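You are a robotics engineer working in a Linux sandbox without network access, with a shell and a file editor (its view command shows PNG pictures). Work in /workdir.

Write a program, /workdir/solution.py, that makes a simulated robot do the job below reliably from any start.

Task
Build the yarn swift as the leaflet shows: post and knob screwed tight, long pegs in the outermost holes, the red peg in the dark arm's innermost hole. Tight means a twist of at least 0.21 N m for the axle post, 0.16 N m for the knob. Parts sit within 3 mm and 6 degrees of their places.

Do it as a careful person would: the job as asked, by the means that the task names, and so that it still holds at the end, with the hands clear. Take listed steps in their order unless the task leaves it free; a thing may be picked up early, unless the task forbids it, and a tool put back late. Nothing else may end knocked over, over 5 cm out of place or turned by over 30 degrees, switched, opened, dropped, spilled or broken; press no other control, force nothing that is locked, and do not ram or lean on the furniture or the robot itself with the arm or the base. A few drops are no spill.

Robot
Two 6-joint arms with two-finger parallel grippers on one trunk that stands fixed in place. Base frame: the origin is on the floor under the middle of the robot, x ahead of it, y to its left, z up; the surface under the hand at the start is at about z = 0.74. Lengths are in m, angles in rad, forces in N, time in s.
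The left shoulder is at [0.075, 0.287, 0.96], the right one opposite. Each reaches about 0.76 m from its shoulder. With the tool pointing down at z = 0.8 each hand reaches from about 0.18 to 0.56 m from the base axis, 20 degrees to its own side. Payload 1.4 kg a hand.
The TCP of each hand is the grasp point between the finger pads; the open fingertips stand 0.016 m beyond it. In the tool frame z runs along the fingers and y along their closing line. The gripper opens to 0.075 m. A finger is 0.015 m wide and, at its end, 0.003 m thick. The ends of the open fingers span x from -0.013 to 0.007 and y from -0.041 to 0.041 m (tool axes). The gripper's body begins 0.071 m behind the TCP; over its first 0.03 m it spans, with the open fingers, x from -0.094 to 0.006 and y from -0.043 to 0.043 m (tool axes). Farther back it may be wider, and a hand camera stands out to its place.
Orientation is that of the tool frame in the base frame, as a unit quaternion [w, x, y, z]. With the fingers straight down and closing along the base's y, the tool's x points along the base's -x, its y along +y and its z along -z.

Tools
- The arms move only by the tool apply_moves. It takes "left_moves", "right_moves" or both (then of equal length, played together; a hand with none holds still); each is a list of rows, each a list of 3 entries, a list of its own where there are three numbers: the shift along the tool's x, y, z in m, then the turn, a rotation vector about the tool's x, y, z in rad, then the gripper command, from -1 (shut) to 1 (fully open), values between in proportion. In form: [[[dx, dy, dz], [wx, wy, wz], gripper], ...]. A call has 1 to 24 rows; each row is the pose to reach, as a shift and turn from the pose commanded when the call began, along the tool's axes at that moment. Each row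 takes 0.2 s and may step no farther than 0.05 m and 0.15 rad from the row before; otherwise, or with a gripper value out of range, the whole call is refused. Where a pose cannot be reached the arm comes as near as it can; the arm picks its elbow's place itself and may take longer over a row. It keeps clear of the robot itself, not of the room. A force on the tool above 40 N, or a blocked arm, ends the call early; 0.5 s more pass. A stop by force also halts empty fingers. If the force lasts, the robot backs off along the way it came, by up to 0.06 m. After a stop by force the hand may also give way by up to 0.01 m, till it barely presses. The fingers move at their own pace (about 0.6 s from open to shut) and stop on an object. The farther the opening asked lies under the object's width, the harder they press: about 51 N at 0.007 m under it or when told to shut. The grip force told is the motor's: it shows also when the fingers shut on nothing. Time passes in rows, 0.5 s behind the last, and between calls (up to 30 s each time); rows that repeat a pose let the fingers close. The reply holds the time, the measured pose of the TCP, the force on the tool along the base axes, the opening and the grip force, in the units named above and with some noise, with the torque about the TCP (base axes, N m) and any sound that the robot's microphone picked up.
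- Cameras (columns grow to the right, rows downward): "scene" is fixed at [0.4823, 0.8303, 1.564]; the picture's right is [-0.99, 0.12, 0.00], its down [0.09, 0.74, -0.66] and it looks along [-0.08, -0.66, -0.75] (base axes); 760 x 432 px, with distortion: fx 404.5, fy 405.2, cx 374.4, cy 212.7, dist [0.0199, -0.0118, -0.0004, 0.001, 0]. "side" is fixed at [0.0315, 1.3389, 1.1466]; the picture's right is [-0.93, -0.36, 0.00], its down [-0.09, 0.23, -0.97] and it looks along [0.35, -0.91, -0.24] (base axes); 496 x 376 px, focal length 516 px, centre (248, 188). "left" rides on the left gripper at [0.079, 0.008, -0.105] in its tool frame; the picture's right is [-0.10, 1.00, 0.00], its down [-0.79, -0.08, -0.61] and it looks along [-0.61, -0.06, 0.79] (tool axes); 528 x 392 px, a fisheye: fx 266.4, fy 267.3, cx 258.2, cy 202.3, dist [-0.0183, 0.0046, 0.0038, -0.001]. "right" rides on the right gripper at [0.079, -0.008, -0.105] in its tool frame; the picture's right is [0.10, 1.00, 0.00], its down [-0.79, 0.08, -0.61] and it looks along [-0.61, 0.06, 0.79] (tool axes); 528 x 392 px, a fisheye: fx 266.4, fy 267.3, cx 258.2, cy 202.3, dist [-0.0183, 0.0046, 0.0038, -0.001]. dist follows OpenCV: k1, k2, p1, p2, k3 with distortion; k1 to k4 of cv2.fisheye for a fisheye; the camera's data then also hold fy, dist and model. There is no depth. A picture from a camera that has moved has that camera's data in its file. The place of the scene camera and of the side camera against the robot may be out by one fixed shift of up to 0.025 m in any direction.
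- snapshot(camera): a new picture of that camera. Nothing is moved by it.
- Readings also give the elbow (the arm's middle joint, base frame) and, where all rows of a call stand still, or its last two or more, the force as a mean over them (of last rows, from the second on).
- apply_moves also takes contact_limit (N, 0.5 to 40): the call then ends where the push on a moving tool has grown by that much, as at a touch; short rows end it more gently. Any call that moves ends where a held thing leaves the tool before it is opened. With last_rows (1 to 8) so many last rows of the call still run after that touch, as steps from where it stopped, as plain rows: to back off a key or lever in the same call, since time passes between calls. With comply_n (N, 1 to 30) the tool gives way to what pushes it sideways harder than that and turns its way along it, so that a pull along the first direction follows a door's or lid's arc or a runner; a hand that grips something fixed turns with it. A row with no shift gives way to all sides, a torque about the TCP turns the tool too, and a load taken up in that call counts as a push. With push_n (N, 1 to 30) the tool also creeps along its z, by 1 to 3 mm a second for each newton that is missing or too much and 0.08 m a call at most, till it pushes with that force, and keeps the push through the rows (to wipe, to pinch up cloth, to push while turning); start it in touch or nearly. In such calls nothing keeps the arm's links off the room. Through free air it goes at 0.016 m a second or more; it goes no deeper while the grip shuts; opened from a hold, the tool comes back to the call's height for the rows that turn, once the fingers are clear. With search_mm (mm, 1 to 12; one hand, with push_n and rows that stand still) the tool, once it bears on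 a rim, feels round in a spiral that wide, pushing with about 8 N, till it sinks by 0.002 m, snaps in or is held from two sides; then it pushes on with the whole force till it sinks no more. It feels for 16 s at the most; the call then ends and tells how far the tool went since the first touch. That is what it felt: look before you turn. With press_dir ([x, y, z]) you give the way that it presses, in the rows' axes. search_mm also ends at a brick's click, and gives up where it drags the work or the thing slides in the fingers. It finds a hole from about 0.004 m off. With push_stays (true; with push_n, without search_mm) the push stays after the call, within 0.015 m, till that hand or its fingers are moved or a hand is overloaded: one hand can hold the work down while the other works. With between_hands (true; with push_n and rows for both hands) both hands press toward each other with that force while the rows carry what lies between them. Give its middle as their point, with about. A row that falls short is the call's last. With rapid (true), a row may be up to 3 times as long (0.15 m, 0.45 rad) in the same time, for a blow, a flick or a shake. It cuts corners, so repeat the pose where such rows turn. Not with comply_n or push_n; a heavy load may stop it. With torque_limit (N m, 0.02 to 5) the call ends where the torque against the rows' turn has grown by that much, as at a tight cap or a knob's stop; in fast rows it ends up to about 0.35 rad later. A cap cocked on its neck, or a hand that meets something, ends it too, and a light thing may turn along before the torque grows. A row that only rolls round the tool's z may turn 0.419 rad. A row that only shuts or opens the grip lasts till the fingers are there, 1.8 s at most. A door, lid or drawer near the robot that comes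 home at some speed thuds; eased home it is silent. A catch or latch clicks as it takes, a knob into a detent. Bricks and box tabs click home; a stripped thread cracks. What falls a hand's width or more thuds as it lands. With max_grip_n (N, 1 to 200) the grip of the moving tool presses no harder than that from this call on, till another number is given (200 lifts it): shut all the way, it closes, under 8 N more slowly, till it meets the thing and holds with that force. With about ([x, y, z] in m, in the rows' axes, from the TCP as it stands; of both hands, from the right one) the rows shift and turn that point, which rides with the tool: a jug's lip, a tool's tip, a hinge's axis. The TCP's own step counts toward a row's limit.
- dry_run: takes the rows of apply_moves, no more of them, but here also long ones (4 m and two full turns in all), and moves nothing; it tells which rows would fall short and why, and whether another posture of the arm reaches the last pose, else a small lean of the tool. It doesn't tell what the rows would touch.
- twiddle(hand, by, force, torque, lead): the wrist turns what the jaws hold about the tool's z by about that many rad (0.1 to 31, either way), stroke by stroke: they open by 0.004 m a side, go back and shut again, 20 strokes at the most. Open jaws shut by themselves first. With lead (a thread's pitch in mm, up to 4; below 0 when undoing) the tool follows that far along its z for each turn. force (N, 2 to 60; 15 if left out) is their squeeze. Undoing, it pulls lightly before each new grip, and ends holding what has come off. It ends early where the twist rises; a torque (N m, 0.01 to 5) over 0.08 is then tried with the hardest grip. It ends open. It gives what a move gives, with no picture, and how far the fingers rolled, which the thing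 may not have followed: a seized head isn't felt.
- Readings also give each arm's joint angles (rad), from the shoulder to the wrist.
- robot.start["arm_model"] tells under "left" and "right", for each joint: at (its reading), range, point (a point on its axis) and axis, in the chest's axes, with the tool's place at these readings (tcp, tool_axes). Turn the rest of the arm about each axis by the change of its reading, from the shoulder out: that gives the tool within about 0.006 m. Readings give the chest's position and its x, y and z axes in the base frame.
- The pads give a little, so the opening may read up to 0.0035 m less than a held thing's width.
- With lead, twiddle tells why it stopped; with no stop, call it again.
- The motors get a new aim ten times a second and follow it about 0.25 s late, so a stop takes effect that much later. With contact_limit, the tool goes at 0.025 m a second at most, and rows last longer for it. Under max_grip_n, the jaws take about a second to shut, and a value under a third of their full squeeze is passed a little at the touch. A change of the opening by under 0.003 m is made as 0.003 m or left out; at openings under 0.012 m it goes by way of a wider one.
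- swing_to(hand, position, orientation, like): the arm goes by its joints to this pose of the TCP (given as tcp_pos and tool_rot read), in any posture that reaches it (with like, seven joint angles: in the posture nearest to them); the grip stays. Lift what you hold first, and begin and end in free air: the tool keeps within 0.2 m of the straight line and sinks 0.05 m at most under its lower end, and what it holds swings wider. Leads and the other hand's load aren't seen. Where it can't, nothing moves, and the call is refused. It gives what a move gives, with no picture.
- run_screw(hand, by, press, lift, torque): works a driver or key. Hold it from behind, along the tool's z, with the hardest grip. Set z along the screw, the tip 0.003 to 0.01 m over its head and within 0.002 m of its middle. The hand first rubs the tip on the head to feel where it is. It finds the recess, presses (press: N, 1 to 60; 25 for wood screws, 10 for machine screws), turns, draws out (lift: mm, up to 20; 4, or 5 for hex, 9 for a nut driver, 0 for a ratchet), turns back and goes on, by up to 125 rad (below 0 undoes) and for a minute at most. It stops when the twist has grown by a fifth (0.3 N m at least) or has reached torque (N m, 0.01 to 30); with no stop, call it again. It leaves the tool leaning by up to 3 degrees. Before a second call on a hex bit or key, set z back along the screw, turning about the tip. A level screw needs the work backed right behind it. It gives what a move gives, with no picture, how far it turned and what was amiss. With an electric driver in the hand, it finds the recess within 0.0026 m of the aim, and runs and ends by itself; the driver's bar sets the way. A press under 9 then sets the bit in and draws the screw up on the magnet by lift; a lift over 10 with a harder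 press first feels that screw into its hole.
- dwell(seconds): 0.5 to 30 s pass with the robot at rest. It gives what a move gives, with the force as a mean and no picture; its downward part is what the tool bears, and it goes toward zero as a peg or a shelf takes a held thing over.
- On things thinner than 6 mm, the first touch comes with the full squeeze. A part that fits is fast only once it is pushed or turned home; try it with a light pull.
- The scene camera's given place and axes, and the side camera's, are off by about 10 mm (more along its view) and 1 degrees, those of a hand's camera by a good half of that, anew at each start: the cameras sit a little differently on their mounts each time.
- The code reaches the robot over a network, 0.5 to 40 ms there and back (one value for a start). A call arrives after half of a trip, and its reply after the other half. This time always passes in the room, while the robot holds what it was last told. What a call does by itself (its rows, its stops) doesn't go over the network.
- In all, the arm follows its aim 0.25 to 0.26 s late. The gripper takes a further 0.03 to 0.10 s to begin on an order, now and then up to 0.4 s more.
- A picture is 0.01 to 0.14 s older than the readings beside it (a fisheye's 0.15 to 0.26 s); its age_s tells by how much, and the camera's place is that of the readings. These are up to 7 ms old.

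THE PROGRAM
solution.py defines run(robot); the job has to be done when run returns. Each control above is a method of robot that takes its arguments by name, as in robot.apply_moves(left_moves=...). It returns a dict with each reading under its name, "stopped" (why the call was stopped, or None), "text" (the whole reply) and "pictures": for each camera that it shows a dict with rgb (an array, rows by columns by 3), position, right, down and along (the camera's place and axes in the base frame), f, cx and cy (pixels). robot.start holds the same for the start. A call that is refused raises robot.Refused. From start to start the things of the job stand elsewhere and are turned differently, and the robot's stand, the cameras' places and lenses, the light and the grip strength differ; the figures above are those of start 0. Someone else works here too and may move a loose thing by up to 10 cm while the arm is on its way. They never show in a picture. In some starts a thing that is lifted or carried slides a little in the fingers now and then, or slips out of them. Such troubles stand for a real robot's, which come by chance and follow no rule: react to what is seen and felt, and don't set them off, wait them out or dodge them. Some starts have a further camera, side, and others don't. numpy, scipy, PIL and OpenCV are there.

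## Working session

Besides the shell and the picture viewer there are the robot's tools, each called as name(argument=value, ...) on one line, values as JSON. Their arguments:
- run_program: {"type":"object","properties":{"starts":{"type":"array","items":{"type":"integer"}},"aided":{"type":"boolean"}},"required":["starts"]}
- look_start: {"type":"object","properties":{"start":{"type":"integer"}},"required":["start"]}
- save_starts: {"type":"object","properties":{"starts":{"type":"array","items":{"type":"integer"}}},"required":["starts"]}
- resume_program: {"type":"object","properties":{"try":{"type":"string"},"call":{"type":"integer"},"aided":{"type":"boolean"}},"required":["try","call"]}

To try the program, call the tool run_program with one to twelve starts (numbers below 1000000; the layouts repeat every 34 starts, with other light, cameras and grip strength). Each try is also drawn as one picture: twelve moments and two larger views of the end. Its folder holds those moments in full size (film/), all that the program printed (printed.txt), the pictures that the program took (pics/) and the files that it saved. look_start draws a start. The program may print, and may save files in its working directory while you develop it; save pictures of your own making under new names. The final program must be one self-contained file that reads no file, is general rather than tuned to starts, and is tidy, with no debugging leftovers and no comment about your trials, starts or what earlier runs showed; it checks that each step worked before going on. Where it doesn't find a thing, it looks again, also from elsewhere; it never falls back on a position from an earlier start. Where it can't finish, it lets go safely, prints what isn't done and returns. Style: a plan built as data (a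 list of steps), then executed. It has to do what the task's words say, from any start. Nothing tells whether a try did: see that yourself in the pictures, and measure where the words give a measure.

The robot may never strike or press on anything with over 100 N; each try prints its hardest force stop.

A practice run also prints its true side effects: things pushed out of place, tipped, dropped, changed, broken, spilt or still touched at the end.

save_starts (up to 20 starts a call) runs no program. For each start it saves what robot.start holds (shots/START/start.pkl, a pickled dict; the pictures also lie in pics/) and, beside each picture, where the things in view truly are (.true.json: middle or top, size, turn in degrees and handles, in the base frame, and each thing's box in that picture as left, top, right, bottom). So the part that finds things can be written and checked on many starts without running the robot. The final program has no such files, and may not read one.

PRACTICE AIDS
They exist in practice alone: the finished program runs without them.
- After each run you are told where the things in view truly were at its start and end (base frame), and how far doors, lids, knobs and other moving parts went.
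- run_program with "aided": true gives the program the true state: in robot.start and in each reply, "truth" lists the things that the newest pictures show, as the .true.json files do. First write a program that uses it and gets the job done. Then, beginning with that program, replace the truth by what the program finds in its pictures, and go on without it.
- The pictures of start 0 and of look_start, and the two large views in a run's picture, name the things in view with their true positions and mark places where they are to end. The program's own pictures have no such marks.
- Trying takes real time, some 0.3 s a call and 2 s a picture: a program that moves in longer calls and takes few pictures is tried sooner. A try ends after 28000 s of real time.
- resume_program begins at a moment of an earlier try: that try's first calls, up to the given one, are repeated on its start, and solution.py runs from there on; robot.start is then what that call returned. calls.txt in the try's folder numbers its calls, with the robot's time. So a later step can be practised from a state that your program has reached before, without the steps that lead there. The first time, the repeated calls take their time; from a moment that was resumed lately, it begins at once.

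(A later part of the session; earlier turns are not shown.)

```bash
cd /workdir; cat src/n_builder.py src/c_shapes.py
```

```text
# ---------------------------------------------------------------- the steps

class Builder(Fitter):
    """The kinds of step. Each goes on from whatever state the belief tells and checks its result."""

    def __init__(self, robot):
        super().__init__(robot)
        self.site, self.hub, self.holder_home, self.holes = None, None, None, {}
        self.seats = {"outermost": OUTER_SEATS}

    def spots(self, space, part, clear_of=None):
        """Places on the table where a part is in nobody's way."""
        poses = free_poses(space, part.shape)
        poses = poses[hinders(part.name, poses, self.site) > 0.025]
        if part.name in IN_HOLDER:
            poses = poses[norm(balls_at(part.shape, poses)[..., :2] - self.site[:2, 3]).min(1) > ROTOR_RADIUS]
        if clear_of:
            poses = poses[gap_between(poses, part.shape, clear_of) > 0.1]
        return [as_it_lies(part.shape, pose) for pose in poses]

    def later_space(self, part):
        """What is in the way now, and the bars that are still to go in before a part."""
        space = self.space(part)
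        space.things += [(SHAPES[name], self.site @ in_swift(name))
                         for name in bars_before(part.name) if self.parts[name].parent is None]
        return space

    def plan(self, part, goal, direct=True, clear_of=None, leeway=0.0):
        space, source = self.space(part), as_it_lies(part.shape, part.pose, leeway)
        if part.name in SEATS and part.parent:
            source = source._replace(rise=SEATS[part.name].depth + 0.02)
        return plan_hop(space, self.later_space(part), self.arms, part, source, goal,
                        lambda: self.spots(space, part, clear_of), direct)

    def set_aside(self, arm, part):
        """Puts a held part down at a free place near by."""
        places = self.spots(self.space(part), part)
        places.sort(key=lambda place: norm(place.poses[0, :3, 3] - part.pose[:3, 3]))
        for least in (-1, -np.inf):
            for place in places:
                if self.ratings(arm, part, place).max() > least:
                    return self.put_down(arm, part, place)
        raise Trouble(f"there is no place for the {part.name}")

    def empty_hands(self):
        for arm in self.arms:
            if part := self.world.held_by(arm):
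                self.set_aside(arm, part)

    def reconsider(self):
        """Sets down what the hands hold and forgets it, so that it is looked for anew."""
        for part in filter(None, map(self.world.held_by, self.arms)):
            self.set_aside(part.parent, part)
            self.world.forget(part)

    def goal_for(self, part):
        if part.name == "base":
            return as_it_lies(BASE, self.site)
        return place_at(self.parts, part, SEATS[part.name])._replace(
            poses=equivalents(part.shape, self.site @ in_swift(part.name)))

    def loose_parts(self):
        return [part for part in self.obstacles() if part.name in SEATS and part.parent is None]

    def free_up(self, part):
        """Drags a part that no hand can take up, or makes room beside it. Tells whether it could."""
        holder = self.parts["holder"]
        if part.root is part and (pull := self.plan_pull(part, part, 0.09)):
            self.drag(pull)
            return True
        gaps = {other: gap_between(other.pose, other.shape, part) for other in self.loose_parts() if other is not part}
        for other in sorted(gaps, key=gaps.get):
            if gaps[other] < 0.1 and (hop := self.plan(other, self.goal_for(other), False, part)):
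                self.note("aside", other.name)
                self.pick(other, hop)
                self.put_down(hop.arm, other, hop.target)
                return True
        if norm(holder.pose[:3, 3] - self.holder_home) < 0.017 and (pull := self.plan_pull(holder, part, 0.026)):
            self.drag(pull)
            return True
        return False

    def take_up(self, part, goal, direct=True):
        """Picks a part up for the next hop toward its goal."""
        self.empty_hands()
        for _ in range(5):
            self.locate(part)
            if (hop := self.plan(part, goal, direct)) or not self.free_up(part):
                break
        hop = hop or self.plan(part, goal, direct, leeway=LEEWAY)
        if hop is None:
            raise Trouble(f"no hand can take the {part.name} there")
        self.note("hop", part.name, hop.arm.name, hop.grasp[:3, 3], lean(hop.grasp), hop.target.poses[0][:3, 3])
        self.pick(part, hop)
        return hop

    def lay_aside(self, part, goal):
        """Takes a part to a free place from which it can go on to its goal."""
        hop = self.take_up(part, goal, direct=False)
        self.put_down(hop.arm, part, hop.target)

    def bring(self, part, goal):
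        """Gets a part into a hand that can take it to its goal, and tells which hand."""
        for _ in range(6):
            if part.parent in self.arms and firmly_held(part) and self.ratings(part.parent, part, goal).max() > -np.inf:
                return part.parent
            hop = self.take_up(part, goal)
            if hop.target is not goal:
                self.put_down(hop.arm, part, hop.target)
        raise Trouble(f"the {part.name} doesn't stay in the hand as needed")

    def keep_site(self):
        """Tows the swift back if it has got away from the place chosen for it."""
        base = self.parts["base"]
        shift = (self.hub - base.pose[:3, 3]) * [1, 1, 0]
        if norm(shift) > 0.03 and (pull := self.best_pull(base, None, shift)):
            self.empty_hands()
            self.drag(pull)
        self.site = base.pose

    def badly_placed(self, part):
        """Whether a loose part lies on the site, or the swift would shut it in."""
        return (hinders(part.name, part.pose, self.site) < 0.012
                or self.access(part, self.later_space(part), -LEEWAY) == -np.inf < self.access(part))

    def prepare(self, part):
        """Finds what is missing and takes loose parts out of the way."""
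        self.locate(part, self.parts["base"], self.parts["holder"])
        if part.name != "base":
            self.keep_site()
        for other in self.loose_parts():
            if other is not part and other.state is not None and self.badly_placed(other):
                self.lay_aside(other, self.goal_for(other))

    def lay_out(self):
        self.locate(self.parts["base"], self.parts["holder"])
        self.site = choose_site(self.world, self.room)
        self.hub = self.site[:3, 3]
        if self.holder_home is None:
            self.holder_home = self.parts["holder"].pose[:3, 3]

    def gather(self):
        """Drags in the parts that lie out of reach while the table is still open."""
        self.empty_hands()
        for part in self.loose_parts():
            for _ in range(4):
                if part.state is None or np.isfinite(self.access(part)) or not self.free_up(part):
                    break
        self.lay_out()

    def set_out(self, name):
        base = self.parts[name]
        self.prepare(base)

        def off_site():
            miss = offset(self.site, base.pose)
            return base.parent or norm(miss[:2]) > 0.008 or abs(wrap(heading(base.pose) - heading(self.site), PI)) > 5 * DEG

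        if off_site():
            goal = self.goal_for(base)
            self.put_down(self.bring(base, goal), base, goal)
        if base.state is None or off_site():
            raise Trouble("the base isn't at its site")

    def fitting(self, part, seat):
        arm = self.bring(part, place_at(self.parts, part, seat))
        return Fitting(self, arm, part, seat, self.best_pose(arm, part, place_at(self.parts, part, seat)))

    def fit(self, name):
        part, seat = self.parts[name], SEATS[name]
        self.prepare(part)
        if not sits(part, seat):
            fitting = self.fitting(part, seat)
            fitting.lower()
            self.let_go(fitting.arm, part, fitting.parent, seat.depth + 0.02)
        if name == "washer 2":
            self.world.loosen(self.parts["dark arm"], ROTOR_BUMPED / 3)
        self.confirm(part, seat)

    def screw(self, name, twist):
        part, seat = self.parts[name], SEATS[name]
        self.prepare(part)
        arm = self.world.arms["left"]
        if part.parent is not self.parts[seat.parent]:
            arm = self.bring(part, place_at(self.parts, part, seat))
            start, _ = self.turning_range(arm, part, seat, inv(part.local))
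            fitting = Fitting(self, arm, part, seat, start)
            fitting.lower(THREAD_LENGTH)
            self.world.attach(part, fitting.parent)
        self.screw_down(arm, part, seat, twist)
        self.lift(arm, 0.05)
        self.confirm(part, seat)

    def choose_hole(self, part, seats):
        """A free hole and the rotor's best angle. The arms stand over the feet, or the push would tip the swift."""
        options = []
        for target in np.arange(4) * PI / 2:
            angle = wrap(target - self.rotor_angle())
            with self.supposing_turn(angle):
                space = self.space(part)
                source = rate_all(space, self.arms, part.shape, as_it_lies(part.shape, part.pose))
                for seat in seats:
                    if not any(seat is taken for taken in self.holes.values()):
                        goal = rate_all(space, self.arms, part.shape, place_at(self.parts, part, seat))
                        score = max((source + goal).max(), goal.max() - 3 * HOP_COST) - 0.15 * abs(angle)
                        score -= 30 * max(0, 0.26 - (self.parts[seat.parent].pose @ seat.local)[0, 3])
                        options.append((score, target, seat))
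        self.note("holes", sorted(round(option[0], 1) for option in options)[-4:])
        return max(options, key=by_score)[1:]

    def find_inner_hole(self):
        """Tells on which side of the post the dark arm has its extra hole."""
        self.locate(self.parts["base"])
        arm, views = self.parts["dark arm"], []
        for view in self.look_from_afar(arm.pose[:3, 3]):
            views.append(view)
            self.refit(views)
            contrasts = [hole_contrast(views, arm.pose @ seat.local) for seat in INNER_SEATS]
            self.note("inner", np.array(contrasts))
            if len(views) > 1 and max(contrasts) > 0.1 + 2 * min(contrasts):
                self.seats["innermost"] = [INNER_SEATS[np.argmax(contrasts)]]
                return
        raise Trouble("the innermost hole isn't to be seen")

    def retrieve(self, part, goal):
        """Turns the rotor off a peg that has fallen beneath it, and lays the peg in the open."""
        def worth(angle):
            with self.supposing_turn(angle):
                gap = min(gap_between(shifted(part.pose, 0.08 * Z), part.shape, self.parts[name])
                          for name in ("dark arm", "light arm"))
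                return max(self.access(part), -6) + 10 * gap - 0.1 * abs(angle)

        self.turn_rotor(self.rotor_angle() + max(outward(PI / 12, 11), key=worth), 6 * DEG)
        self.lay_aside(part, goal)

    def plug(self, name, kind):
        part = self.parts[name]
        self.prepare(part)
        if part.root is self.parts["base"]:
            seat = self.holes[name]
            hop = self.plan(part, place_at(self.parts, part, seat))
            if hop is None:
                raise Trouble(f"no hand can press the {name} again")
            pose = part.parent.pose @ seated(part, seat)
            self.grip(part, hop)
            fitting = Fitting(self, hop.arm, part, seat, pose)
            fitting.press_home(21)
        else:
            self.holes.pop(name, None)
            target, seat = self.choose_hole(part, self.seats[kind])
            with self.supposing_turn(wrap(target - self.rotor_angle())):
                goal, shut_in = place_at(self.parts, part, seat), part.parent is None and self.access(part) == -np.inf
            if shut_in:
                self.retrieve(part, goal)
            if abs(wrap(target - self.rotor_angle())) > 7 * DEG:
                self.empty_hands()
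                self.turn_rotor(target, 7 * DEG)
            self.holes[name] = seat
            fitting = self.fitting(part, seat)
            fitting.enter()
            fitting.press_home(17)
        self.let_go(fitting.arm, part, fitting.parent, 0.05)
        self.confirm(part, seat)

    def square_rotor(self):
        self.turn_rotor(self.rotor_angle() - wrap(self.rotor_angle(), PI), 3 * DEG)

    def withdraw(self):
        self.empty_hands()
        for arm in self.arms:
            self.rest(arm)


# ---------------------------------------------------------------- the parts' shapes

EDGE_SPACING = 3 * MM
# Colours against the table's: log blue/red, log green/red and log brightness.
Colour = namedtuple("Colour", "mean spread")
WOOD = Colour((-1.03, -0.44, -0.02), (0.13, 0.08, 0.45))
WALNUT = Colour((-0.8, -0.44, -0.45), (0.13, 0.08, 0.3))
BEECH = Colour((-0.89, -0.38, 0.15), (0.12, 0.07, 0.4))
MAPLE = Colour((-0.69, -0.28, 0.42), (0.1, 0.06, 0.35))
WHITE = Colour((-0.42, -0.19, 0.55), (0.1, 0.07, 0.3))
BLACK = Colour((-0.3, -0.15, -0.9), (0.14, 0.1, 0.4))
RED = Colour((-1.55, -1.28, -0.65), (0.35, 0.3, 0.5))
BLUE = Colour((0, 0, -0.1), (0.12, 0.08, 0.5))
LYING = spins(1, PI / 2)
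# A way to rest on the table: the pose over the middle of the footprint, the footprint's length
# (0 for a round one) and width, and two heights between which the part fills it.
Stance = namedtuple("Stance", "pose length width heights")


class Shape:
    """Edges to look for and solids to avoid. The origin is the middle of the underside."""

    def __init__(self, colour):
        self.colour = colour
        self.edges, self.flanks, self.heads, self.solids, self.balls = [], [], [], [], []

    def line(self, start, end, face, other_face):
        count = max(2, int(norm(end - start) / EDGE_SPACING))
        for share in (np.arange(count) + 0.5) / count:
            self.edges.append([start + share * (end - start), unit(end - start), face, other_face])

    def ring(self, centre, radius, face, is_hole=False):
        count = max(10, int(2 * PI * radius / EDGE_SPACING))
        for turn in spins(2, np.arange(count) * 2 * PI / count):
            self.edges.append([centre + radius * turn[:, 0], turn[:, 1], face,
                               face if is_hole else turn[:, 0]])

    def finish(self):
        self.edges, self.solids, self.balls = map(np.array, (self.edges, self.solids, self.balls))
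        top = (self.solids[:, 2] + self.solids[:, 5]).max()
        sides = (np.abs(self.solids[:, :2]) + self.solids[:, 3:5]).max(0)
        self.bounds = np.r_[0, 0, top / 2, sides, top / 2, 0]

    def width_at(self, grasp):
        height = apply(grasp, 0.01 * Z)[2]
        return next((2 * radius for radius, low, high in self.flanks if low <= height <= high), self.width)

    def seen_from(self, eye):
        """Points on the edges that face the eye, their ways, outer sides and outline flags."""
        points, ways, face, other_face = self.edges.transpose(1, 0, 2)
        first, second = (((eye - points) * n).sum(1) > 0 for n in (face, other_face))
        kept = first | second
        found = [(points[kept], ways[kept], (face + other_face)[kept], (first ^ second)[kept])]
        for radius, low, high in self.flanks:
            if radius < norm(eye[:2]):
                heights = strung(low * Z, high * Z, EDGE_SPACING)[1:-1]
                for sign in (1, -1):
                    angle = math.atan2(eye[1], eye[0]) + sign * math.acos(radius / norm(eye[:2]))
                    out = spins(2, angle)[:, 0] + 0 * heights
                    found.append((heights + radius * out, Z + 0 * out, out,
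                                  np.full(len(out), radius > 4 * MM)))
        for radius, height in self.heads:
            sight = unit(eye - height * Z)
            across, angles = unit(np.cross(Z, sight)), np.linspace(0.2, PI - 0.2, 8)[:, None]
            out = np.cos(angles) * across + np.sin(angles) * np.cross(sight, across)
            found.append((height * Z + radius * out, np.cross(sight, out), out, np.ones(8, bool)))
        return [np.concatenate(column) for column in zip(*found)]


def hidden_by(solids, eye, points, slack=0.4 * MM):
    """Which lines of sight pass through one of the solids."""
    ray = points - eye
    ray = np.where(np.abs(ray) < 1e-9, 1e-9, ray)
    hidden = np.zeros(len(points), bool)
    for solid in solids:
        start = eye - solid[:3]
        a, b = (slack - solid[3:6] - start) / ray, (solid[3:6] - slack - start) / ray
        enter, leave = np.minimum(a, b).max(1), np.maximum(a, b).min(1)
        if solid[6]:
            square, cross = (ray[:, :2] ** 2).sum(1), ray[:, :2] @ start[:2]
            root = np.sqrt(np.maximum(
                0, cross ** 2 - square * (start[:2] @ start[:2] - (solid[6] - slack) ** 2)))
            enter = np.maximum(enter, (-cross - root) / square)
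            leave = np.minimum(leave, (-cross + root) / square)
        hidden |= (enter < leave) & (enter < 1) & (leave > 0)
    return hidden


class Bar(Shape):
    """A bar along x with a half-lap notch in its top (1), its underside (-1) or neither."""
    round = False

    def __init__(self, colour, length, width, height, notch=0, holes=(), stud=0.0):
        super().__init__(colour)
        self.length, self.width, self.height = length, width, height
        end, side, middle = length / 2, width / 2, height / 2
        cut = [(side, height), (side, middle), (-side, middle), (-side, height)] if notch else []
        profile = [(-end, 0), (end, 0), (end, height)] + cut + [(-end, height)]
        if notch < 0:
            profile = [(-x, height - z) for x, z in profile]
        corners = np.array([(x, 0, z) for x, z in profile])
        faces = unit(np.cross(Y, np.roll(corners, -1, 0) - corners))
        for i, corner in enumerate(corners):
            self.line(corner - side * Y, corner + side * Y, faces[i - 1], faces[i])
            for way in (Y, -Y):
                self.line(corners[i - 1] + side * way, corner + side * way, faces[i - 1], way)
        for x, radius in holes:
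            self.ring(x * X + (middle if notch > 0 and x == 0 else height) * Z, radius, Z, True)
        self.solids = [(0, 0, middle, end, side, middle, 0)]
        if notch:
            self.solids = [(sign * (end + side) / 2, 0, middle, (end - side) / 2, side, middle, 0)
                           for sign in (1, -1)]
            self.solids.append((0, 0, middle - notch * middle / 2, end, side, middle / 2, 0))
        if stud:
            self.solids.append((0, 0, stud / 2, 4 * MM, 4 * MM, stud / 2, 4 * MM))
        for y in (side - middle, middle - side):
            self.balls += [(x, y, middle, middle) for x in strung([middle - end], [end - middle], 0.02)[:, 0]]
        self.stances = self.steady = [Stance(frame(), length, width, (2 * MM, height - 2 * MM))]
        self.finish()


class Turned(Shape):
    """A part that is round about z: sections of radius, lower and upper end; a ball as head."""
    round = True

    def __init__(self, colour, sections, hole=0.0, head=0.0):
        super().__init__(colour)
        self.height = sections[-1][2] + 2 * head
        for radius, low, high in sections:
            self.flanks.append((radius, low, high))
            self.solids.append((0, 0, (low + high) / 2, radius, radius, (high - low) / 2, radius))
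            if radius > 4 * MM and colour is not BLACK:
                self.ring(low * Z, radius, -Z)
            if radius > 4 * MM and not head:
                self.ring(high * Z, radius, Z)
            size = min(radius, (high - low) / 2)
            rim = spins(2, np.arange(8 if size < radius else 1) * PI / 4)[..., 0] * (radius - size)
            for height in np.unique(strung([low + size], [high - size], 0.012)):
                self.balls += [(x, y, height, size) for x, y, _ in rim]
        if hole:
            self.ring(self.height * Z, hole, Z, True)
        if head:
            self.heads.append((head, self.height - head))
            self.balls.append((0, 0, self.height - head, head))
            self.solids.append((0, 0, self.height - head) + (0.75 * head,) * 4)
        radius, low, high = max(sections)
        self.width, self.body = 2 * radius, (low, high)
        self.stances = [Stance(frame(), 0, self.width, (low + MM, high - MM))]
        if self.height > self.width:
            self.stances.append(Stance(frame((-(low + high) / 2, 0, radius), LYING), high - low,
                                       self.width, (0.6 * radius, 1.4 * radius)))
        self.steady = self.stances[1:] if low else self.stances
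        self.finish()


OUTER_HOLE, INNER_HOLE = 0.19, 0.075
ARM_HOLES = [(0, 4.5 * MM)] + [(sign * x, 5 * MM) for sign in (1, -1) for x in (OUTER_HOLE, 0.16, 0.13)]
BASE = Bar(WOOD, 0.3, 0.04, 0.024, 1, stud=0.036)
FOOT = Bar(WOOD, 0.3, 0.04, 0.024, -1, [(0, 4.5 * MM)])
DARK_ARM = Bar(WALNUT, 0.42, 0.032, 0.02, 1, ARM_HOLES)
LIGHT_ARM = Bar(MAPLE, 0.42, 0.032, 0.02, -1, ARM_HOLES)
HOLDER = Bar(BEECH, 0.27, 0.05, 0.022)
WASHER = Turned(WHITE, [(0.02, 0, 0.008)], 4.5 * MM)
KNOB = Turned(BLACK, [(0.0167, 0, 0.02)], 4 * MM)
POST = Turned(WOOD, [(0.015, 0, 0.045), (0.004, 0.045, 0.082), (0.003, 0.082, 0.0945)])
LONG_PEG = Turned(WOOD, [(0.0045, 0, 0.017), (0.008, 0.017, 0.102)], head=0.0075)
RED_PEG = Turned(RED, [(0.0045, 0, 0.017), (0.008, 0.017, 0.052)], head=0.0075)
```

```bash
cd /workdir; cat src/b_arm.py; sed -n 1,162p src/d_view.py
```

```text
# ---------------------------------------------------------------- the robot's build

SIDES = {"left": 1, "right": -1}
UPPER_ARM, FOREARM, CRANK = 0.264, math.hypot(0.245, 0.06), math.atan2(0.06, 0.245)
WRIST_DROP = 0.074
WRIST_TO_TCP = np.array([0.044, 0, 0.1663])
LOWEST = np.array([-2.583, -1.536, 0.035, -1.536, 0.035, -2.059])
HIGHEST = np.array([3.019, 2.059, 3.054, 1.536, 3.107, 2.059])
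JOINT_STIFFNESS = np.array([80, 75, 70, 9, 9, 9])
FULL_GAP = 0.075
SHELF = np.array([-0.04, 0, 0.8275, 0.2, 0.45, 0.0275, 0])
MAST = np.array([-0.05, 0, 1.3, 0.11, 0.11, 0.6, 0])
MOUNTS = {
    1: frame((0.0793, 0.008, -0.105), rot([-0.4964, -0.5476, 1.6013])),
    -1: frame((0.0793, -0.008, -0.105), rot([-0.5335, -0.4841, 1.4150])),
}
# Outline of the two fingers as a hand's camera sees it: x, distance behind the pad, z.
FINGER_OUTLINES = MM * np.array([
    [[-79.9, 4.17, -68.2], [-17.5, -0.13, 0.33], [-4.33, -0.23, 14.64], [7.66, 0.87, 16.46],
     [6.54, 7.13, -12.78], [6.47, 24.38, -53.98], [6.1, 25.15, -62.8]],
    [[-65.8, 3.33, -52.4], [-12.8, -0.1, 6.02], [1.98, -0.08, 16.02], [6.48, 2.2, 16.09],
     [6.18, 7.61, -12.46], [5.66, 23.65, -50.02], [4.05, 24.89, -67.3]]])
# Balls that fill a finger (y counts from its pad) and the rest of a hand: x, y, z, radius.
FINGER_BALLS = MM * np.array(
    [(x, y, z, r) for xs, y, z, r in [
        ((-2, 4), 1.5, 13.5, 3), ((-10, 2), 2.5, 4, 4), ((-20, -9, 2), 3, -8, 5),
        ((-34, -17, -1), 6, -25, 7), ((-48, -26, -4), 10, -42, 10),
        ((-63, -35, -7), 13, -60, 13)] for x in xs])
BODY_BALLS = MM * np.array(
    [(x, y, -87, 18) for x in (-78, -44, -10) for y in (-28, 0, 28)]
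    + [(x, y, -79, 13) for x in (-85, -60, -28, -3) for y in (-35, -13, 13, 35)]
    + [(-44, 0, -125, 40), (-44, 0, -166, 40), (-85, 0, -166, 35),
       (15, 0, -125, 18), (50, 0, -125, 18), (88, 0, -117, 23)])
# Balls along the links: from which joint, how far toward the next, radius.
LINK_BALLS = [(3, 0, 0.045), (2, 0.75, 0.04), (2, 0.5, 0.045), (2, 0.25, 0.05), (2, 0, 0.05),
              (1, 0.7, 0.045), (1, 0.35, 0.045), (1, 0, 0.055), (0, 0, 0.055)]
# Masses of the links, placed in the same way.
LINK_MASSES = [(1, 0.49, 1.2), (2, 0.49, 1.0), (3, 0.3, 0.45), (4, 0, 0.4)]


def forward(side, joints):
    """Tool frames, and points and directions of the six joints' axes, for joint angles."""
    slew, shoulder, elbow, pitch, yaw, roll = np.moveaxis(joints, -1, 0)
    plane = spins(2, -side * slew)
    out = plane[..., 0]

    def link(length, angle):
        return length * (np.sin(angle)[..., None] * out + np.cos(angle)[..., None] * Z)

    slope = shoulder + elbow + pitch - PI
    root = np.array([0.06, 0.3 * side, 0.96]) + 0 * out
    points = [root - 0.06 * Z, root + 0.02 * out]
    points.append(points[-1] + link(UPPER_ARM, shoulder))
    points.append(points[-1] + link(FOREARM, shoulder + elbow - CRANK))
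    points += [points[-1] - link(WRIST_DROP, slope)] * 2
    pitched = plane @ spins(1, slope)
    yawed = pitched @ spins(0, side * (yaw - PI / 2))
    axes = yawed @ spins(2, side * roll) @ DOWN
    ways = [-side * plane[..., 2]] + [plane[..., 1]] * 3
    ways += [side * pitched[..., 0], side * yawed[..., 2]]
    return (frame(points[-1] + axes @ WRIST_TO_TCP, axes),
            np.stack(points, -2), np.stack(ways, -2))


def backward(side, tools):
    """Joint angles for tool frames, and the cosine of the elbow's bend (over 1: too far)."""
    wrist = apply(tools, -WRIST_TO_TCP) - [0.06, 0.3 * side, 0.96]
    bearing = np.arctan2(wrist[..., 1], wrist[..., 0])
    axes = spins(2, -bearing) @ tools[..., :3, :3]
    yaw = np.arcsin(np.clip(axes[..., 1, 2], -1, 1))
    slope = np.arctan2(-axes[..., 0, 2], -axes[..., 2, 2])
    out = norm(wrist[..., :2]) - 0.02 + WRIST_DROP * np.sin(slope)
    up = wrist[..., 2] + WRIST_DROP * np.cos(slope)
    stretch = (out ** 2 + up ** 2 - UPPER_ARM ** 2 - FOREARM ** 2) / (2 * UPPER_ARM * FOREARM)
    bend = np.arccos(np.clip(stretch, -1, 1))
    shoulder = np.arctan2(out, up) - np.arctan2(FOREARM * np.sin(bend),
                                                UPPER_ARM + FOREARM * np.cos(bend))
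    rest = spins(0, -yaw) @ spins(1, -slope) @ axes @ DOWN
    joints = [-side * bearing, shoulder, bend + CRANK, slope + PI - shoulder - bend - CRANK,
              PI / 2 + side * yaw, side * np.arctan2(rest[..., 1, 0], rest[..., 0, 0])]
    return np.stack(joints, -1), stretch


def along_links(points, table):
    return np.stack([points[..., i, :] * (1 - share) + points[..., i + 1, :] * share
                     for i, share, _ in table], -2)


def gravity_torques(side, joints):
    tools, points, ways = forward(side, joints)
    centres = np.concatenate([along_links(points, LINK_MASSES),
                              apply(tools, [[-0.039, 0, -0.086]])], -2)
    weights = 9.81 * np.array([mass for _, _, mass in LINK_MASSES] + [0.6])
    borne = np.arange(5) + 1 >= np.arange(6)[:, None]
    levers = ((centres[..., None, :, :] - points[..., None, :]) * (borne * weights)[..., None]).sum(-2)
    return (ways * np.cross(levers, -Z)).sum(-1)


def joint_jacobian(side, joints):
    tool, points, ways = forward(side, joints)
    return np.r_[np.cross(ways, tool[:3, 3] - points).T, ways.T]


def hand_balls(gap):
    finger = FINGER_BALLS + [0, gap / 2, 0, 0]
    return np.r_[finger, finger * [1, -1, 1, 1], BODY_BALLS]


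# ---------------------------------------------------------------- pictures

Match = namedtuple("Match", "colour pixels normals flows rows reach shifts strength weights outline")


def sample(image, pixels, beyond=None):
    pixels = pixels.astype(np.float32)
    border = cv2.BORDER_REPLICATE if beyond is None else cv2.BORDER_CONSTANT
    return cv2.remap(image, pixels[..., 0], pixels[..., 1], cv2.INTER_LINEAR,
                     borderMode=border, borderValue=beyond or 0)


def tones_of(image):
    red, green, blue = np.log(image + 6.0).transpose(2, 0, 1)
    return np.dstack([blue - red, green - red, (red + green + blue) / 3]).astype(np.float32)


def table_tone(picture):
    tones = tones_of(cv2.blur(picture["rgb"], (5, 5))).reshape(-1, 3)
    tones = tones[tones[:, 2] > 3.6]
    return np.median(tones[tones[:, 0] > np.percentile(tones[:, 0], 97) - 0.15], 0)


class Fingers:
    """The fingers' outline, which tells how the camera sits on the hand."""
    colour = Colour((-0.39, -0.19, -0.85), (0.16, 0.1, 0.45))

    def __init__(self, side, gap):
        self.signs = (-side, side)
        self.outlines = [(outline + gap / 2 * Y) * [1, sign, 1]
                         for outline, sign in zip(FINGER_OUTLINES, self.signs)]

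    def seen_from(self, eye):
        found = []
        for outline, sign in zip(self.outlines, self.signs):
            for start, end in zip(outline[:5], outline[1:6]):
                points = strung(start, end, EDGE_SPACING)[1:-1]
                points = points[points[:, 2] > -0.045]
                ways = unit(end - start) + 0 * points
                found.append((points, ways, sign * np.cross(eye - points, ways),
                              np.ones(len(points), bool)))
        return [np.concatenate(column) for column in zip(*found)]


class View:
    """A picture from the fisheye on a hand, with the robot's own body masked out."""

    def __init__(self, picture, arm, other_arm):
        self.arm, self.joints, self.drift, self.camera = arm, arm.joints, arm.drift, arm.camera.pose
        self.image = cv2.GaussianBlur(picture["rgb"].astype(np.float32), (0, 0), 0.6)
        self.tones = tones_of(self.image) - arm.table_tone
        self.focal = np.array([picture["f"], picture["fy"]])
        self.centre = np.array([picture["cx"], picture["cy"]])
        self.lens = np.r_[np.asarray(picture["dist"])[3::-1], 1]
        self.fingers = Fingers(arm.side, arm.gap)
        self.robot_balls = np.r_[other_arm.balls(), arm.balls()[-4:]]
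        self.maps = {}
        self.mask_robot()

    def project(self, points):
        """Pixels of points given in the camera's frame."""
        radius = norm(points[..., :2]) + 1e-12
        angle = np.minimum(np.arctan2(radius, points[..., 2]), 1.5)
        scale = angle * np.polyval(self.lens, angle ** 2) / radius
        return points[..., :2] * scale[..., None] * self.focal + self.centre

    def mask_robot(self):
        height, width = self.image.shape[:2]
        clear = np.zeros((height, width), np.uint8)
        cv2.circle(clear, self.centre.astype(int).tolist(), 262, 1, -1)
        clear[:3] = clear[:, :3] = clear[:, -3:] = clear[-3:] = 0
        from_tool = inv(self.arm.camera.local)
        feet = []
        for outline in self.fingers.outlines:
            points = np.concatenate([np.linspace(a, b, 6) for a, b in zip(outline, outline[1:])])
            pixels = self.project(apply(from_tool, points)).round().astype(np.int32)
            cv2.fillPoly(clear, [pixels], 0)
            cv2.polylines(clear, [pixels], True, 0, 7)
            feet.append(pixels[[0, -1]])
        (left, top), right = np.min(feet, (0, 1)), np.max(feet, (0, 1))[0]
        clear[top - 4:, left - 12:right + 12] = 0
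        clear[top + 30:] = 0
        centres = apply(inv(self.arm.camera.pose), self.robot_balls[:, :3])
        sizes = self.focal[0] * 1.3 * (self.robot_balls[:, 3] + 0.006) / norm(centres)
        for pixel, size in zip(self.project(centres), sizes):
            cv2.circle(clear, pixel.astype(int).tolist(), int(size), 0, -1)
        self.clear = clear.astype(np.float32)

    def distance(self, points):
        """How far off the points are, counted the farther the more of them are masked."""
        local = apply(inv(self.camera), points)
        return norm(local).mean() / (0.01 + sample(self.clear, self.project(local)[None], 0).mean())

    def likeness(self, colour):
        if colour not in self.maps:
            away = (self.tones - np.float32(colour.mean)) / np.float32(colour.spread)
            self.maps[colour] = 1 / (1 + ((away ** 2).sum(2) / 4) ** 3)
        return self.maps[colour]

    def match(self, shape, pose, screens, spread, limit):
        """Looks for a shape's edges across their expected places.

        spread is the covariance of the pose against the camera and limit the widest search in
        pixels. The rows of the result tell how far each edge shifts for a twist of the shape.
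        """
        camera = self.arm.camera.pose
        to_camera = inv(camera) @ pose
        points, ways, sides, outline = shape.seen_from(inv(to_camera)[:3, 3])
        pixels = self.project(apply(to_camera, points))
        kept = sample(self.clear, pixels[None], 0)[0] > (-1 if shape is self.fingers else 0.9)
        for solids, to_screen in screens:
            if kept.any():
                kept[kept] = ~hidden_by(solids, apply(to_screen, camera[:3, 3]),
                                        apply(to_screen @ pose, points[kept]))
        if kept.sum() < 6:
            return None
        points, ways, sides, outline, pixels = (
            column[kept] for column in (points, ways, sides, outline, pixels))
        slopes = (self.project(apply(to_camera, points)[:, None] + 1e-5 * camera[:3, :3])
                  - pixels[:, None]) / 1e-5
        tangents, outs = (np.einsum("ij,ijk->ik", v @ pose[:3, :3].T, slopes) for v in (ways, sides))
        normals = unit(tangents[:, ::-1] * [-1, 1])
        normals *= np.where((normals * outs).sum(1) < 0, -1, 1)[:, None]
        flows = np.concatenate([slopes, np.cross((points @ pose[:3, :3].T)[..., None], slopes, axis=1)], 1)
        rows = np.einsum("ijk,ik->ij", flows, normals)
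        reach = np.minimum(limit, 1.7 + 3 * np.sqrt(np.abs((rows @ spread * rows).sum(1))))
        shifts, strength = self.edges_near(pixels, normals, reach, outline, shape.colour)
        weights = np.minimum(1, norm(tangents) * EDGE_SPACING / 3) * (outline | (reach < 4.5))
        return Match(shape.colour, pixels, normals, flows, rows, reach, shifts, strength, weights, outline)

    def inside(self, colour):
        return 0.65 * self.likeness(colour) + 0.35 * (1 - self.likeness(BLUE))

    def contrast(self, match, twists, blur):
        """For each twist, how well the outline would part the shape's colour from the rest."""
        chosen = np.flatnonzero(match.outline)[::2]
        if not len(chosen):
            return 0
        pixels = match.pixels[chosen] + np.tensordot(twists, match.flows[chosen], (1, 1))
        inside = cv2.GaussianBlur(self.inside(match.colour), (0, 0), blur)
        step = blur * match.normals[chosen]
        return 2 * (sample(inside, pixels - step) - sample(inside, pixels + step)) @ match.weights[chosen]

    def edges_near(self, pixels, normals, reach, outline, colour):
        """Signed distances along the normals to the best edge, and its strength (0: none)."""
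        half = math.ceil(2 * reach.max()) + 4
        places = np.arange(-half, half + 1) / 2
        across = pixels[:, None] + places[:, None] * normals[:, None]
        profile = sample(self.image, across)
        slope = norm(profile[:, 4:-2] - profile[:, 2:-4]) / (3 + 0.025 * norm(profile).mean(1))[:, None]
        inside = sample(self.inside(colour), across)
        leaves = 0.1 + np.maximum(0, inside[:, :-8] - inside[:, 8:])
        places, middle = places[4:-4], slope[:, 1:-1]
        peaks = (middle >= slope[:, :-2]) & (middle >= slope[:, 2:]) & (middle > 1)
        peaks &= np.abs(places) <= reach[:, None]
        score = peaks * np.sqrt(middle) * np.exp(-0.6 * (places / reach[:, None]) ** 2)
        best = (score * np.where(outline[:, None], leaves, 1)).argmax(1)
        before, at, after = (slope[np.arange(len(best)), best + i] for i in range(3))
        fine = np.clip((before - after) / np.minimum(before - 2 * at + after, -1e-6), -1, 1)
        return places[best] + fine / 4, at * peaks.any(1)
```

```bash
cd /workdir; cat src/f_find.py; cat x.py
```

```text
# ---------------------------------------------------------------- finding parts on the table

CELL = 5 * MM
GRID = np.stack(np.meshgrid(np.arange(0, 1, CELL), np.arange(-0.8, 1, CELL), [TABLE], indexing="ij"), -1)[:, :, 0]
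LOOKALIKES = {BASE: [FOOT, HOLDER], FOOT: [BASE, HOLDER]}
LONG_PEGS = [f"long peg {number}" for number in (1, 2, 3, 4)]
IN_HOLDER = {name: frame((0.055 * (slot - 2), 0, 0.005)) for slot, name in enumerate(["red peg"] + LONG_PEGS)}
SHAPES = {"holder": HOLDER, "light arm": LIGHT_ARM, "dark arm": DARK_ARM, "base": BASE, "foot": FOOT,
          "washer 1": WASHER, "washer 2": WASHER, "knob": KNOB, "post": POST, "red peg": RED_PEG,
          **dict.fromkeys(LONG_PEGS, LONG_PEG)}
HALF_TURN = frame(axes=spins(2, PI))


def from_above(view, height, *images):
    """What the images show at each cell of the grid, taken at some height over the table."""
    pixels = view.project(apply(inv(view.camera), GRID + height * Z))
    return [sample(image * view.clear, pixels, 0) for image in images]


def colour_at(view, colour, points):
    pixels = view.project(apply(inv(view.camera), points))
    return sample(view.likeness(colour) * view.clear, pixels.reshape(-1, *pixels.shape[-2:]), 0).reshape(pixels.shape[:-1])


def coverage(view, part, colour):
    """The share of a part's spots in view that show a colour, and the share that is in view."""
    spots = apply(inv(view.camera) @ part.pose, part.shape.balls[:, :3])
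    pixels, sizes = view.project(spots)[None], part.shape.balls[:, 3]
    weights = sample(view.clear, pixels, 0)[0] * (sizes == sizes.max())
    return (sample(view.likeness(colour), pixels)[0] @ weights / (weights.sum() + 0.5),
            weights.sum() / (sizes == sizes.max()).sum())


def guesses(views, shape, stance):
    """Yields poses at which a footprint is filled with the shape's colour and ringed by table, the best first."""
    sums = 1e-3
    for view in views:
        layers = np.array([from_above(view, height, view.likeness(shape.colour), view.likeness(BLUE), 1)
                           for height in stance.heights])
        clear = layers[:, 2].min(0)
        sums += np.array([layers[:, 0].min(0), layers[:, 1].max(0) * clear, clear]) / norm(GRID - view.camera[:3, 3]) ** 3
    filled, free = (sums[:2] / (sums[2] + 0.1)).astype(np.float32)
    half = math.ceil(max(stance.length, stance.width) / 2 / CELL) + 4
    cells = np.stack(np.meshgrid(*[np.arange(-half, half + 1) * CELL] * 2, [0], indexing="ij"), -1)[:, :, 0]
    solid = np.r_[0, 0, 0, (stance.length or stance.width) / 2, stance.width / 2, 1,
                  0 if stance.length else stance.width / 2]
    yaws = np.arange(0, PI, min(0.26, 0.028 / stance.length)) if stance.length else [0.0]
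    scores = []
    for yaw in yaws:
        depth = distance_to(cells @ spins(2, yaw), solid) / CELL
        inside, ring = np.clip(-depth, 0, 1), np.clip(depth, 0, 1) * (depth < 2.6)
        inside, ring = inside / inside.sum(), ring / ring.sum()
        scores.append(cv2.filter2D(filled, -1, inside - ring) + cv2.filter2D(free, -1, 0.6 * ring - 1.5 * inside))
    best = np.max(scores, 0)
    while best.max() > 0.3:
        cell = np.unravel_index(best.argmax(), best.shape)
        yaw = yaws[np.argmax([score[cell] for score in scores])]
        yield frame(GRID[cell], spins(2, yaw))
        best[distance_to((GRID - GRID[cell]) @ spins(2, yaw), solid) < 0.012] = 0


def overlap(shape, pose, other):
    """How deep a shape lies in a part; below zero if they are apart."""
    centres = apply(inv(other.pose) @ pose, shape.balls[:, :3])
    return max((shape.balls[:, 3] - distance_to(centres, solid)).max() for solid in other.shape.solids)


def lay(world, part, stance):
    """Takes it as known that a part rests on the table in this stance."""
    world.attach(part, None)
    if part.shape.round and stance.length:
        part.state = part.state @ frame(axes=spins(2, math.atan2(-part.state[2, 1], -part.state[2, 0])))
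    footprint = part.pose @ inv(stance.pose)
    world.pin(part, frame((*footprint[:2, 3], TABLE), spins(2, heading(footprint))) @ stance.pose, ON_TABLE)


def evidence(world, view, part):
    """Edges and colours that speak for a part's shape and pose, less those that are missing."""
    total = -3 * colour_at(view, BLUE, apply(part.pose, part.shape.balls[:, :3])).sum()
    for match, _ in world.matches(view, [part], 2.0).values():
        total += match.weights @ (np.minimum(1, match.strength / 2.5) * (np.abs(match.shifts) < 1.2) - 0.5)
    return total


def best_move(world, part, moves, measure):
    """The pose in its parent to which one of the moves takes a part, at which a measure is largest."""
    def measured(local):
        with world.supposing(part, local):
            return measure()
    return max(part.local @ moves, key=measured)


def slide_along(world, view, bar):
    """Settles where along its length a bar lies, which its sides alone leave open."""
    def edges():
        return evidence(world, view, bar)

    start, merit = bar.local, edges()
    for step, count in ((0.02, 9), (2 * MM, 18)):
        bar.state = best_move(world, bar, frame(np.outer(outward(step, count), X)), edges)
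        if edges() < merit + 4:
            bar.state = start
            return
    world.loosen(bar, JOSTLED)
    world.fit(view, [bar])


def fill_holder(world, views):
    """Puts the pegs in the holder, and tells whether it showed at which end the red one is."""
    holder, lead = world.parts["holder"], 0
    for name in ("red peg", LONG_PEGS[-1]):
        shape = SHAPES[name]
        points = apply(holder.pose @ [IN_HOLDER[name], HALF_TURN @ IN_HOLDER[name]], shape.balls[-4:, :3])
        lead += sum(colour_at(view, shape.colour, points[0]).mean() - colour_at(view, shape.colour, points[1]).mean()
                    for view in views)
    if lead < 0:
        holder.state = holder.state @ HALF_TURN
    for name, seat in IN_HOLDER.items():
        if world.parts[name].state is None:
            world.put(world.parts[name], holder, seat, spread((0.3, 0.3, 0.1), (0.4, 0.4, 0)))
    return abs(lead) > 0.6


def hole_contrast(views, pose):
    """How much a spot on top of an arm, given by a peg's seat, differs from the wood beside it."""
    points = apply(pose, [(x, 0, 0.017) for x in (-0.013, 0, 0.013)])
    total, weights = 0, 1e-3
    for view in views:
        pixels = view.project(apply(inv(view.camera), points))[None]
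        before, hole, after = sample(view.tones, pixels)[0]
        weight = sample(view.clear, pixels, 0).min() / norm(points[1] - view.camera[:3, 3]) ** 3
        total += weight * min(norm(hole - before), norm(hole - after))
        weights += weight
    return total / weights


def nearest_views(views, shape, pose):
    return sorted(views, key=lambda view: view.distance(apply(pose, shape.balls[:, :3])))[:3]


def judge(world, views, part):
    """Tells whether the pictures bear out a part's pose, and how well."""
    shares, merit, coloured = [(0, 1e-6)], 0, 0
    for view in views:
        world.revisit(view)
        world.fit(view, [part])
        shares += world.support(view, [part]).values()
        merit += evidence(world, view, part)
        coloured = max(coloured, coverage(view, part, part.shape.colour)[0])
    share, length = np.transpose(shares)
    mean = share @ length / length.sum()
    if part.shape.round:
        return mean > 0.58 and length.max() > 12 and coloured > 0.45, merit
    return mean > 0.5 and share[length > 55].max(initial=0) > 0.8 and coloured > 0.45, merit


def try_guess(world, views, part, stance, footprint):
    """Fits a part on the table from a guess, and judges it."""
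    others = [other for other in world.known() if other.root is not part]
    world.revisit(views[0])
    camera = views[0].arm.camera
    world.put(part, camera, inv(camera.pose) @ footprint @ stance.pose, spread(9, 8))
    lay(world, part, stance)
    for view in views:
        world.revisit(view)
        world.fit(view, [part])
        if view is views[0] and not part.shape.round:
            slide_along(world, view, part)
    filled = part.name != "holder" or world.parts["red peg"].state is not None or fill_holder(world, views)
    fits, merit = judge(world, views, part)
    if any(overlap(part.shape, part.pose, other) > 3 * MM for other in others):
        return False, -np.inf
    return filled and fits, merit


def find_in_seat(world, views, part, parent, local, heights):
    """Looks for a part in a seat or caught at some height over it."""
    before, nearest, results = world.remember(), nearest_views(views, part.shape, parent.pose @ local), []
    for height in heights:
        world.put(part, parent, shifted(local, height * Z), spread((0.7, 0.7, 1.5), (1.5, 1.5, 3)))
        fits, merit = judge(world, nearest, part)
        results.append((merit, fits, world.remember()))
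        world.recall(before)
    _, fits, memory = max(results, key=by_score)
    if fits:
        world.recall(memory)
    return fits


def find_in_stance(world, room, views, part, stance):
    """The merit of the first guess that is borne out, and the belief that goes with it."""
    def is_free(footprint):
        middle = apply(footprint, np.mean(stance.heights) * Z)
        taken = any(distance_to(apply(inv(other.pose), middle), other.shape.bounds) < 0 for other in world.known())
        return not taken and all(room.may_be_table(middle + share * stance.length * footprint[:3, 0])
                                 for share in (-0.35, 0, 0.35))

    shape, before = part.shape, world.remember()
    for footprint in islice(filter(is_free, guesses(views, shape, stance)), 4):
        if footprint[:3, 0] @ part.last_seen[:3, 0] < 0:
            footprint = footprint @ HALF_TURN
        nearest = nearest_views(views, shape, footprint @ stance.pose)
        rivals = [(shape, footprint)] + [(other, footprint) for other in LOOKALIKES.get(shape, [])]
        if shape.round and stance.length:
            rivals.append((shape, footprint @ HALF_TURN))
        results = []
        for part.shape, guess in rivals:
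            fits, merit = try_guess(world, nearest, part, stance, guess)
            results.append((merit, fits and part.shape is shape, world.remember()))
            world.recall(before)
        part.shape = shape
        merit, fits, memory = max(results, key=by_score)
        if fits:
            return merit, memory
    return None


def find(world, room, views, *parts):
    """Looks anywhere on the table for parts whose places aren't known, and takes the one that shows best."""
    found = [result for part in parts for stance in part.shape.stances
             if (result := find_in_stance(world, room, views, part, stance))]
    if found:
        world.recall(max(found, key=by_score)[1])
    return bool(found)


def at_rest(others, stance, footprints):
    """The poses in which a part lies over places on the table, borne by whatever is beneath it."""
    along = np.linspace(-0.5, 0.5, 25) * (stance.length or stance.width)
    points, slopes = apply(footprints, np.outer(along, X)), outward(0.015, 45)
    ground = np.zeros(points.shape[:2])
    for other in others:
        local = apply(inv(other.pose), points)
        for solid in other.shape.solids:
            top = apply(other.pose, solid[:3] + solid[5] * Z)[2] - TABLE
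            ground = np.maximum(ground, top * (distance_to(local, solid + [0, 0, 0, 0, 0, 1, 0]) < 0))
    heights = (ground[:, None] - slopes[:, None] * along).max(2)
    tilts = spins(1, -np.arctan(slopes[heights.argmin(1)]))
    return footprints @ frame(np.outer(heights.min(1), Z), tilts) @ stance.pose


def fallen_pose(world, views, others, part, stance):
    """Searches at random near where a part was last seen for the resting pose that best shows its colour."""
    shape = part.shape
    points = shape.edges[::1 + len(shape.edges) // 60, 0]
    points = points + 2 * MM * unit(shape.bounds[:3] - points)
    mean = np.r_[part.last_seen[:2, 3], heading(part.last_seen)]
    scatter = np.diag([0.04, 0.04, 2 if shape.round else 0.5]) ** 2
    for _ in range(6):
        draws = world.random.multivariate_normal(mean, scatter, 2000)
        poses = at_rest(others, stance, frame(draws * (1, 1, 0) + TABLE * Z, spins(2, draws[:, 2])))
        spots = apply(poses, points)
        scores = sum(colour_at(view, shape.colour, spots) - colour_at(view, BLUE, spots) for view in views)
        best = np.argsort(-scores.sum(1))[:30]
        mean, scatter = draws[best[0]], np.cov(draws[best].T) + 0.02 * scatter
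    return poses[best[0]]


def find_fallen(world, views, part):
    """Looks for a part that lies on top of other parts, or leans on them."""
    others = [other for other in world.known() if other.root.parent is None]
    results = [(-np.inf, before := world.remember())]
    for stance in part.shape.steady:
        world.put(part, None, fallen_pose(world, views, others, part, stance), spread(4, 4))
        nearest = nearest_views(views, part.shape, part.pose)
        judge(world, nearest, part)
        fits, merit = judge(world, nearest, part)
        if fits and all(overlap(part.shape, part.pose, other) < 5 * MM for other in others):
            results.append((merit, world.remember()))
        world.recall(before)
    world.recall(max(results, key=by_score)[1])


def agreement(world, views):
    """The share of all outlines that the pictures bear out."""
    shares = [(1, 20)]
    for view in views:
        world.revisit(view)
        shares += world.support(view, world.known()).values()
    share, length = np.transpose(shares)
    return share @ length / length.sum()


def find_plain_bar(world, room, view):
    """Finds one more of the long parts, if a picture shows it beyond doubt."""
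    before = world.remember()
    bars = [part for part in world.parts.values() if not part.shape.round and part.state is None]
    find(world, room, [view], *bars)
    for share, length in world.support(view, [bar for bar in bars if bar.state is not None]).values():
        if share > 0.85 and length > 70:
            return True
    world.recall(before)
    return False


def calibrate(world, room, views):
    """Takes pictures in one by one and finds the long parts; a picture that disagrees is put off."""
    for _ in range(3):
        views, waiting = [], views
        for view in waiting:
            world.revisit(view)
            before = world.remember()
            world.fit(view, world.known())
            if agreement(world, [view]) < 0.7:
                world.recall(before)
                views.append(view)
                continue
            while find_plain_bar(world, room, view):
                pass
from dev import *
import traceback,builtins
def print(*a,flush=True): builtins.print(*a,file=open('notes.txt','a'),flush=True)
DR=np.random.default_rng()
class Job(Builder):
    def note(s,*w): print(f'[{s.robot.n}]',*[mmdeg(x) if isinstance(x,np.ndarray) and x.shape==(6,) else round(float(x),3) if isinstance(x,float) else x for x in w],flush=True)
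    def look(s,arm):
        v=super().look(arm); cv2.imwrite(f'k{s.robot.n:04d}.jpg',draw(s.world,v,2))
        held=s.world.held_by(arm); tr=s.robot.log[-1][2].get('truth')
        if held: s.note('  held',held.name,offset(getattr(s,'was',{}).get(held.name,held.local),held.local),s.world.support(v,[held]).get(held)and np.round(s.world.support(v,[held])[held],2)); s.was={held.name:held.local}
        else: s.was={}
        return v
    def follow_up(s,v,root):
        s.note('ASTRAY',root.name,np.round(list(s.world.support(v,[root]).values()),2),np.round(coverage(v,root,BLUE),2),root.pose[:3,3]); super().follow_up(v,root); s.note('   ->',None if root.state is None else root.pose[:3,3])
    def send(s,arm,aims,**o):
        ok=super().send(arm,aims,**o)
        if not ok and not o: s.note('STOP',s.reply['stopped'],[l for l in s.reply['text'].split('\n') if not l.startswith(('left_','right_','chest','time'))])
        return ok
    chance=0; dropped=()
    def follow(s,arm,path,speed=1.0):
        load=s.world.held_by(arm)
        if load and load.name not in s.dropped and len(path)>12:
            s.dropped=(*s.dropped,load.name)
            if DR.random()<s.chance:
                s.cut=int(DR.integers(3,14))
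                with suppress(Trouble): super().follow(arm,path,speed)
                s.resync(arm); s.note('TESTDROP',load.name,load.pose[:3,3],lean(load.pose)/DEG); s.shut_hand(arm); raise Trouble('drop '+load.name)
        super().follow(arm,path,speed)
    cut=0
    def call(s,c,**k):
        if s.cut:
            (h,rows),=k.items(); n=min(s.cut,len(rows)-3); s.cut=0
            super().call(c,**{h:rows[:n]+[[a,b,.6] for a,b,_ in rows[n:n+3]]}); raise Trouble('cut')
        return super().call(c,**k)
    def mark(s,name): save(s,name+'.pkl'); print('MARK',name,'call',s.robot.n,flush=True)
def resume(robot,f,n):
    L=Log(robot); j=load(Job,'/workdir/runs/'+f+'.pkl',L); L.n=n; j.take(robot.start); return L,j
def go(robot,src=None,n=0,first=0,last=99,chance=0):
    Job.chance=chance
    t0=time.time(); L,j=resume(robot,src,n) if src else (L:=Log(robot),Job(L)); tr=[]
    try:
        for i,step in list(enumerate(PLAN))[first:last]:
            for k in range(ATTEMPTS):
                try: getattr(j,step.action)(*step.arguments); break
                except Trouble as e: print(f'[{L.n}] TROUBLE',step.text,':',e,flush=True); tr.append(f'{L.n} {e}')
                except Exception as e: print(f'[{L.n}] CRASH',traceback.format_exc()); tr.append(f'{L.n} CRASH {e}')
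                try:
                    j.recover()
                    if k%3==1: j.reconsider()
                except Trouble as e: print(f'[{L.n}] TROUBLE in recover',e)
                except Exception as e: print(f'[{L.n}] CRASH',traceback.format_exc()); tr.append(f'{L.n} CRASH {e}')
            else: print('GAVE UP',step.text); tr.append('GAVE UP'); carry_out(j,PLAN[-1]); break
            j.mark(f's{i+1}')
    finally: L.save(); builtins.print(f'END calls {L.n} real {time.time()-t0:.0f}s cpu {time.process_time():.0f}s',[t[:44] for t in tr[:5]],len(tr),tr[-1:]==['GAVE UP'])
```

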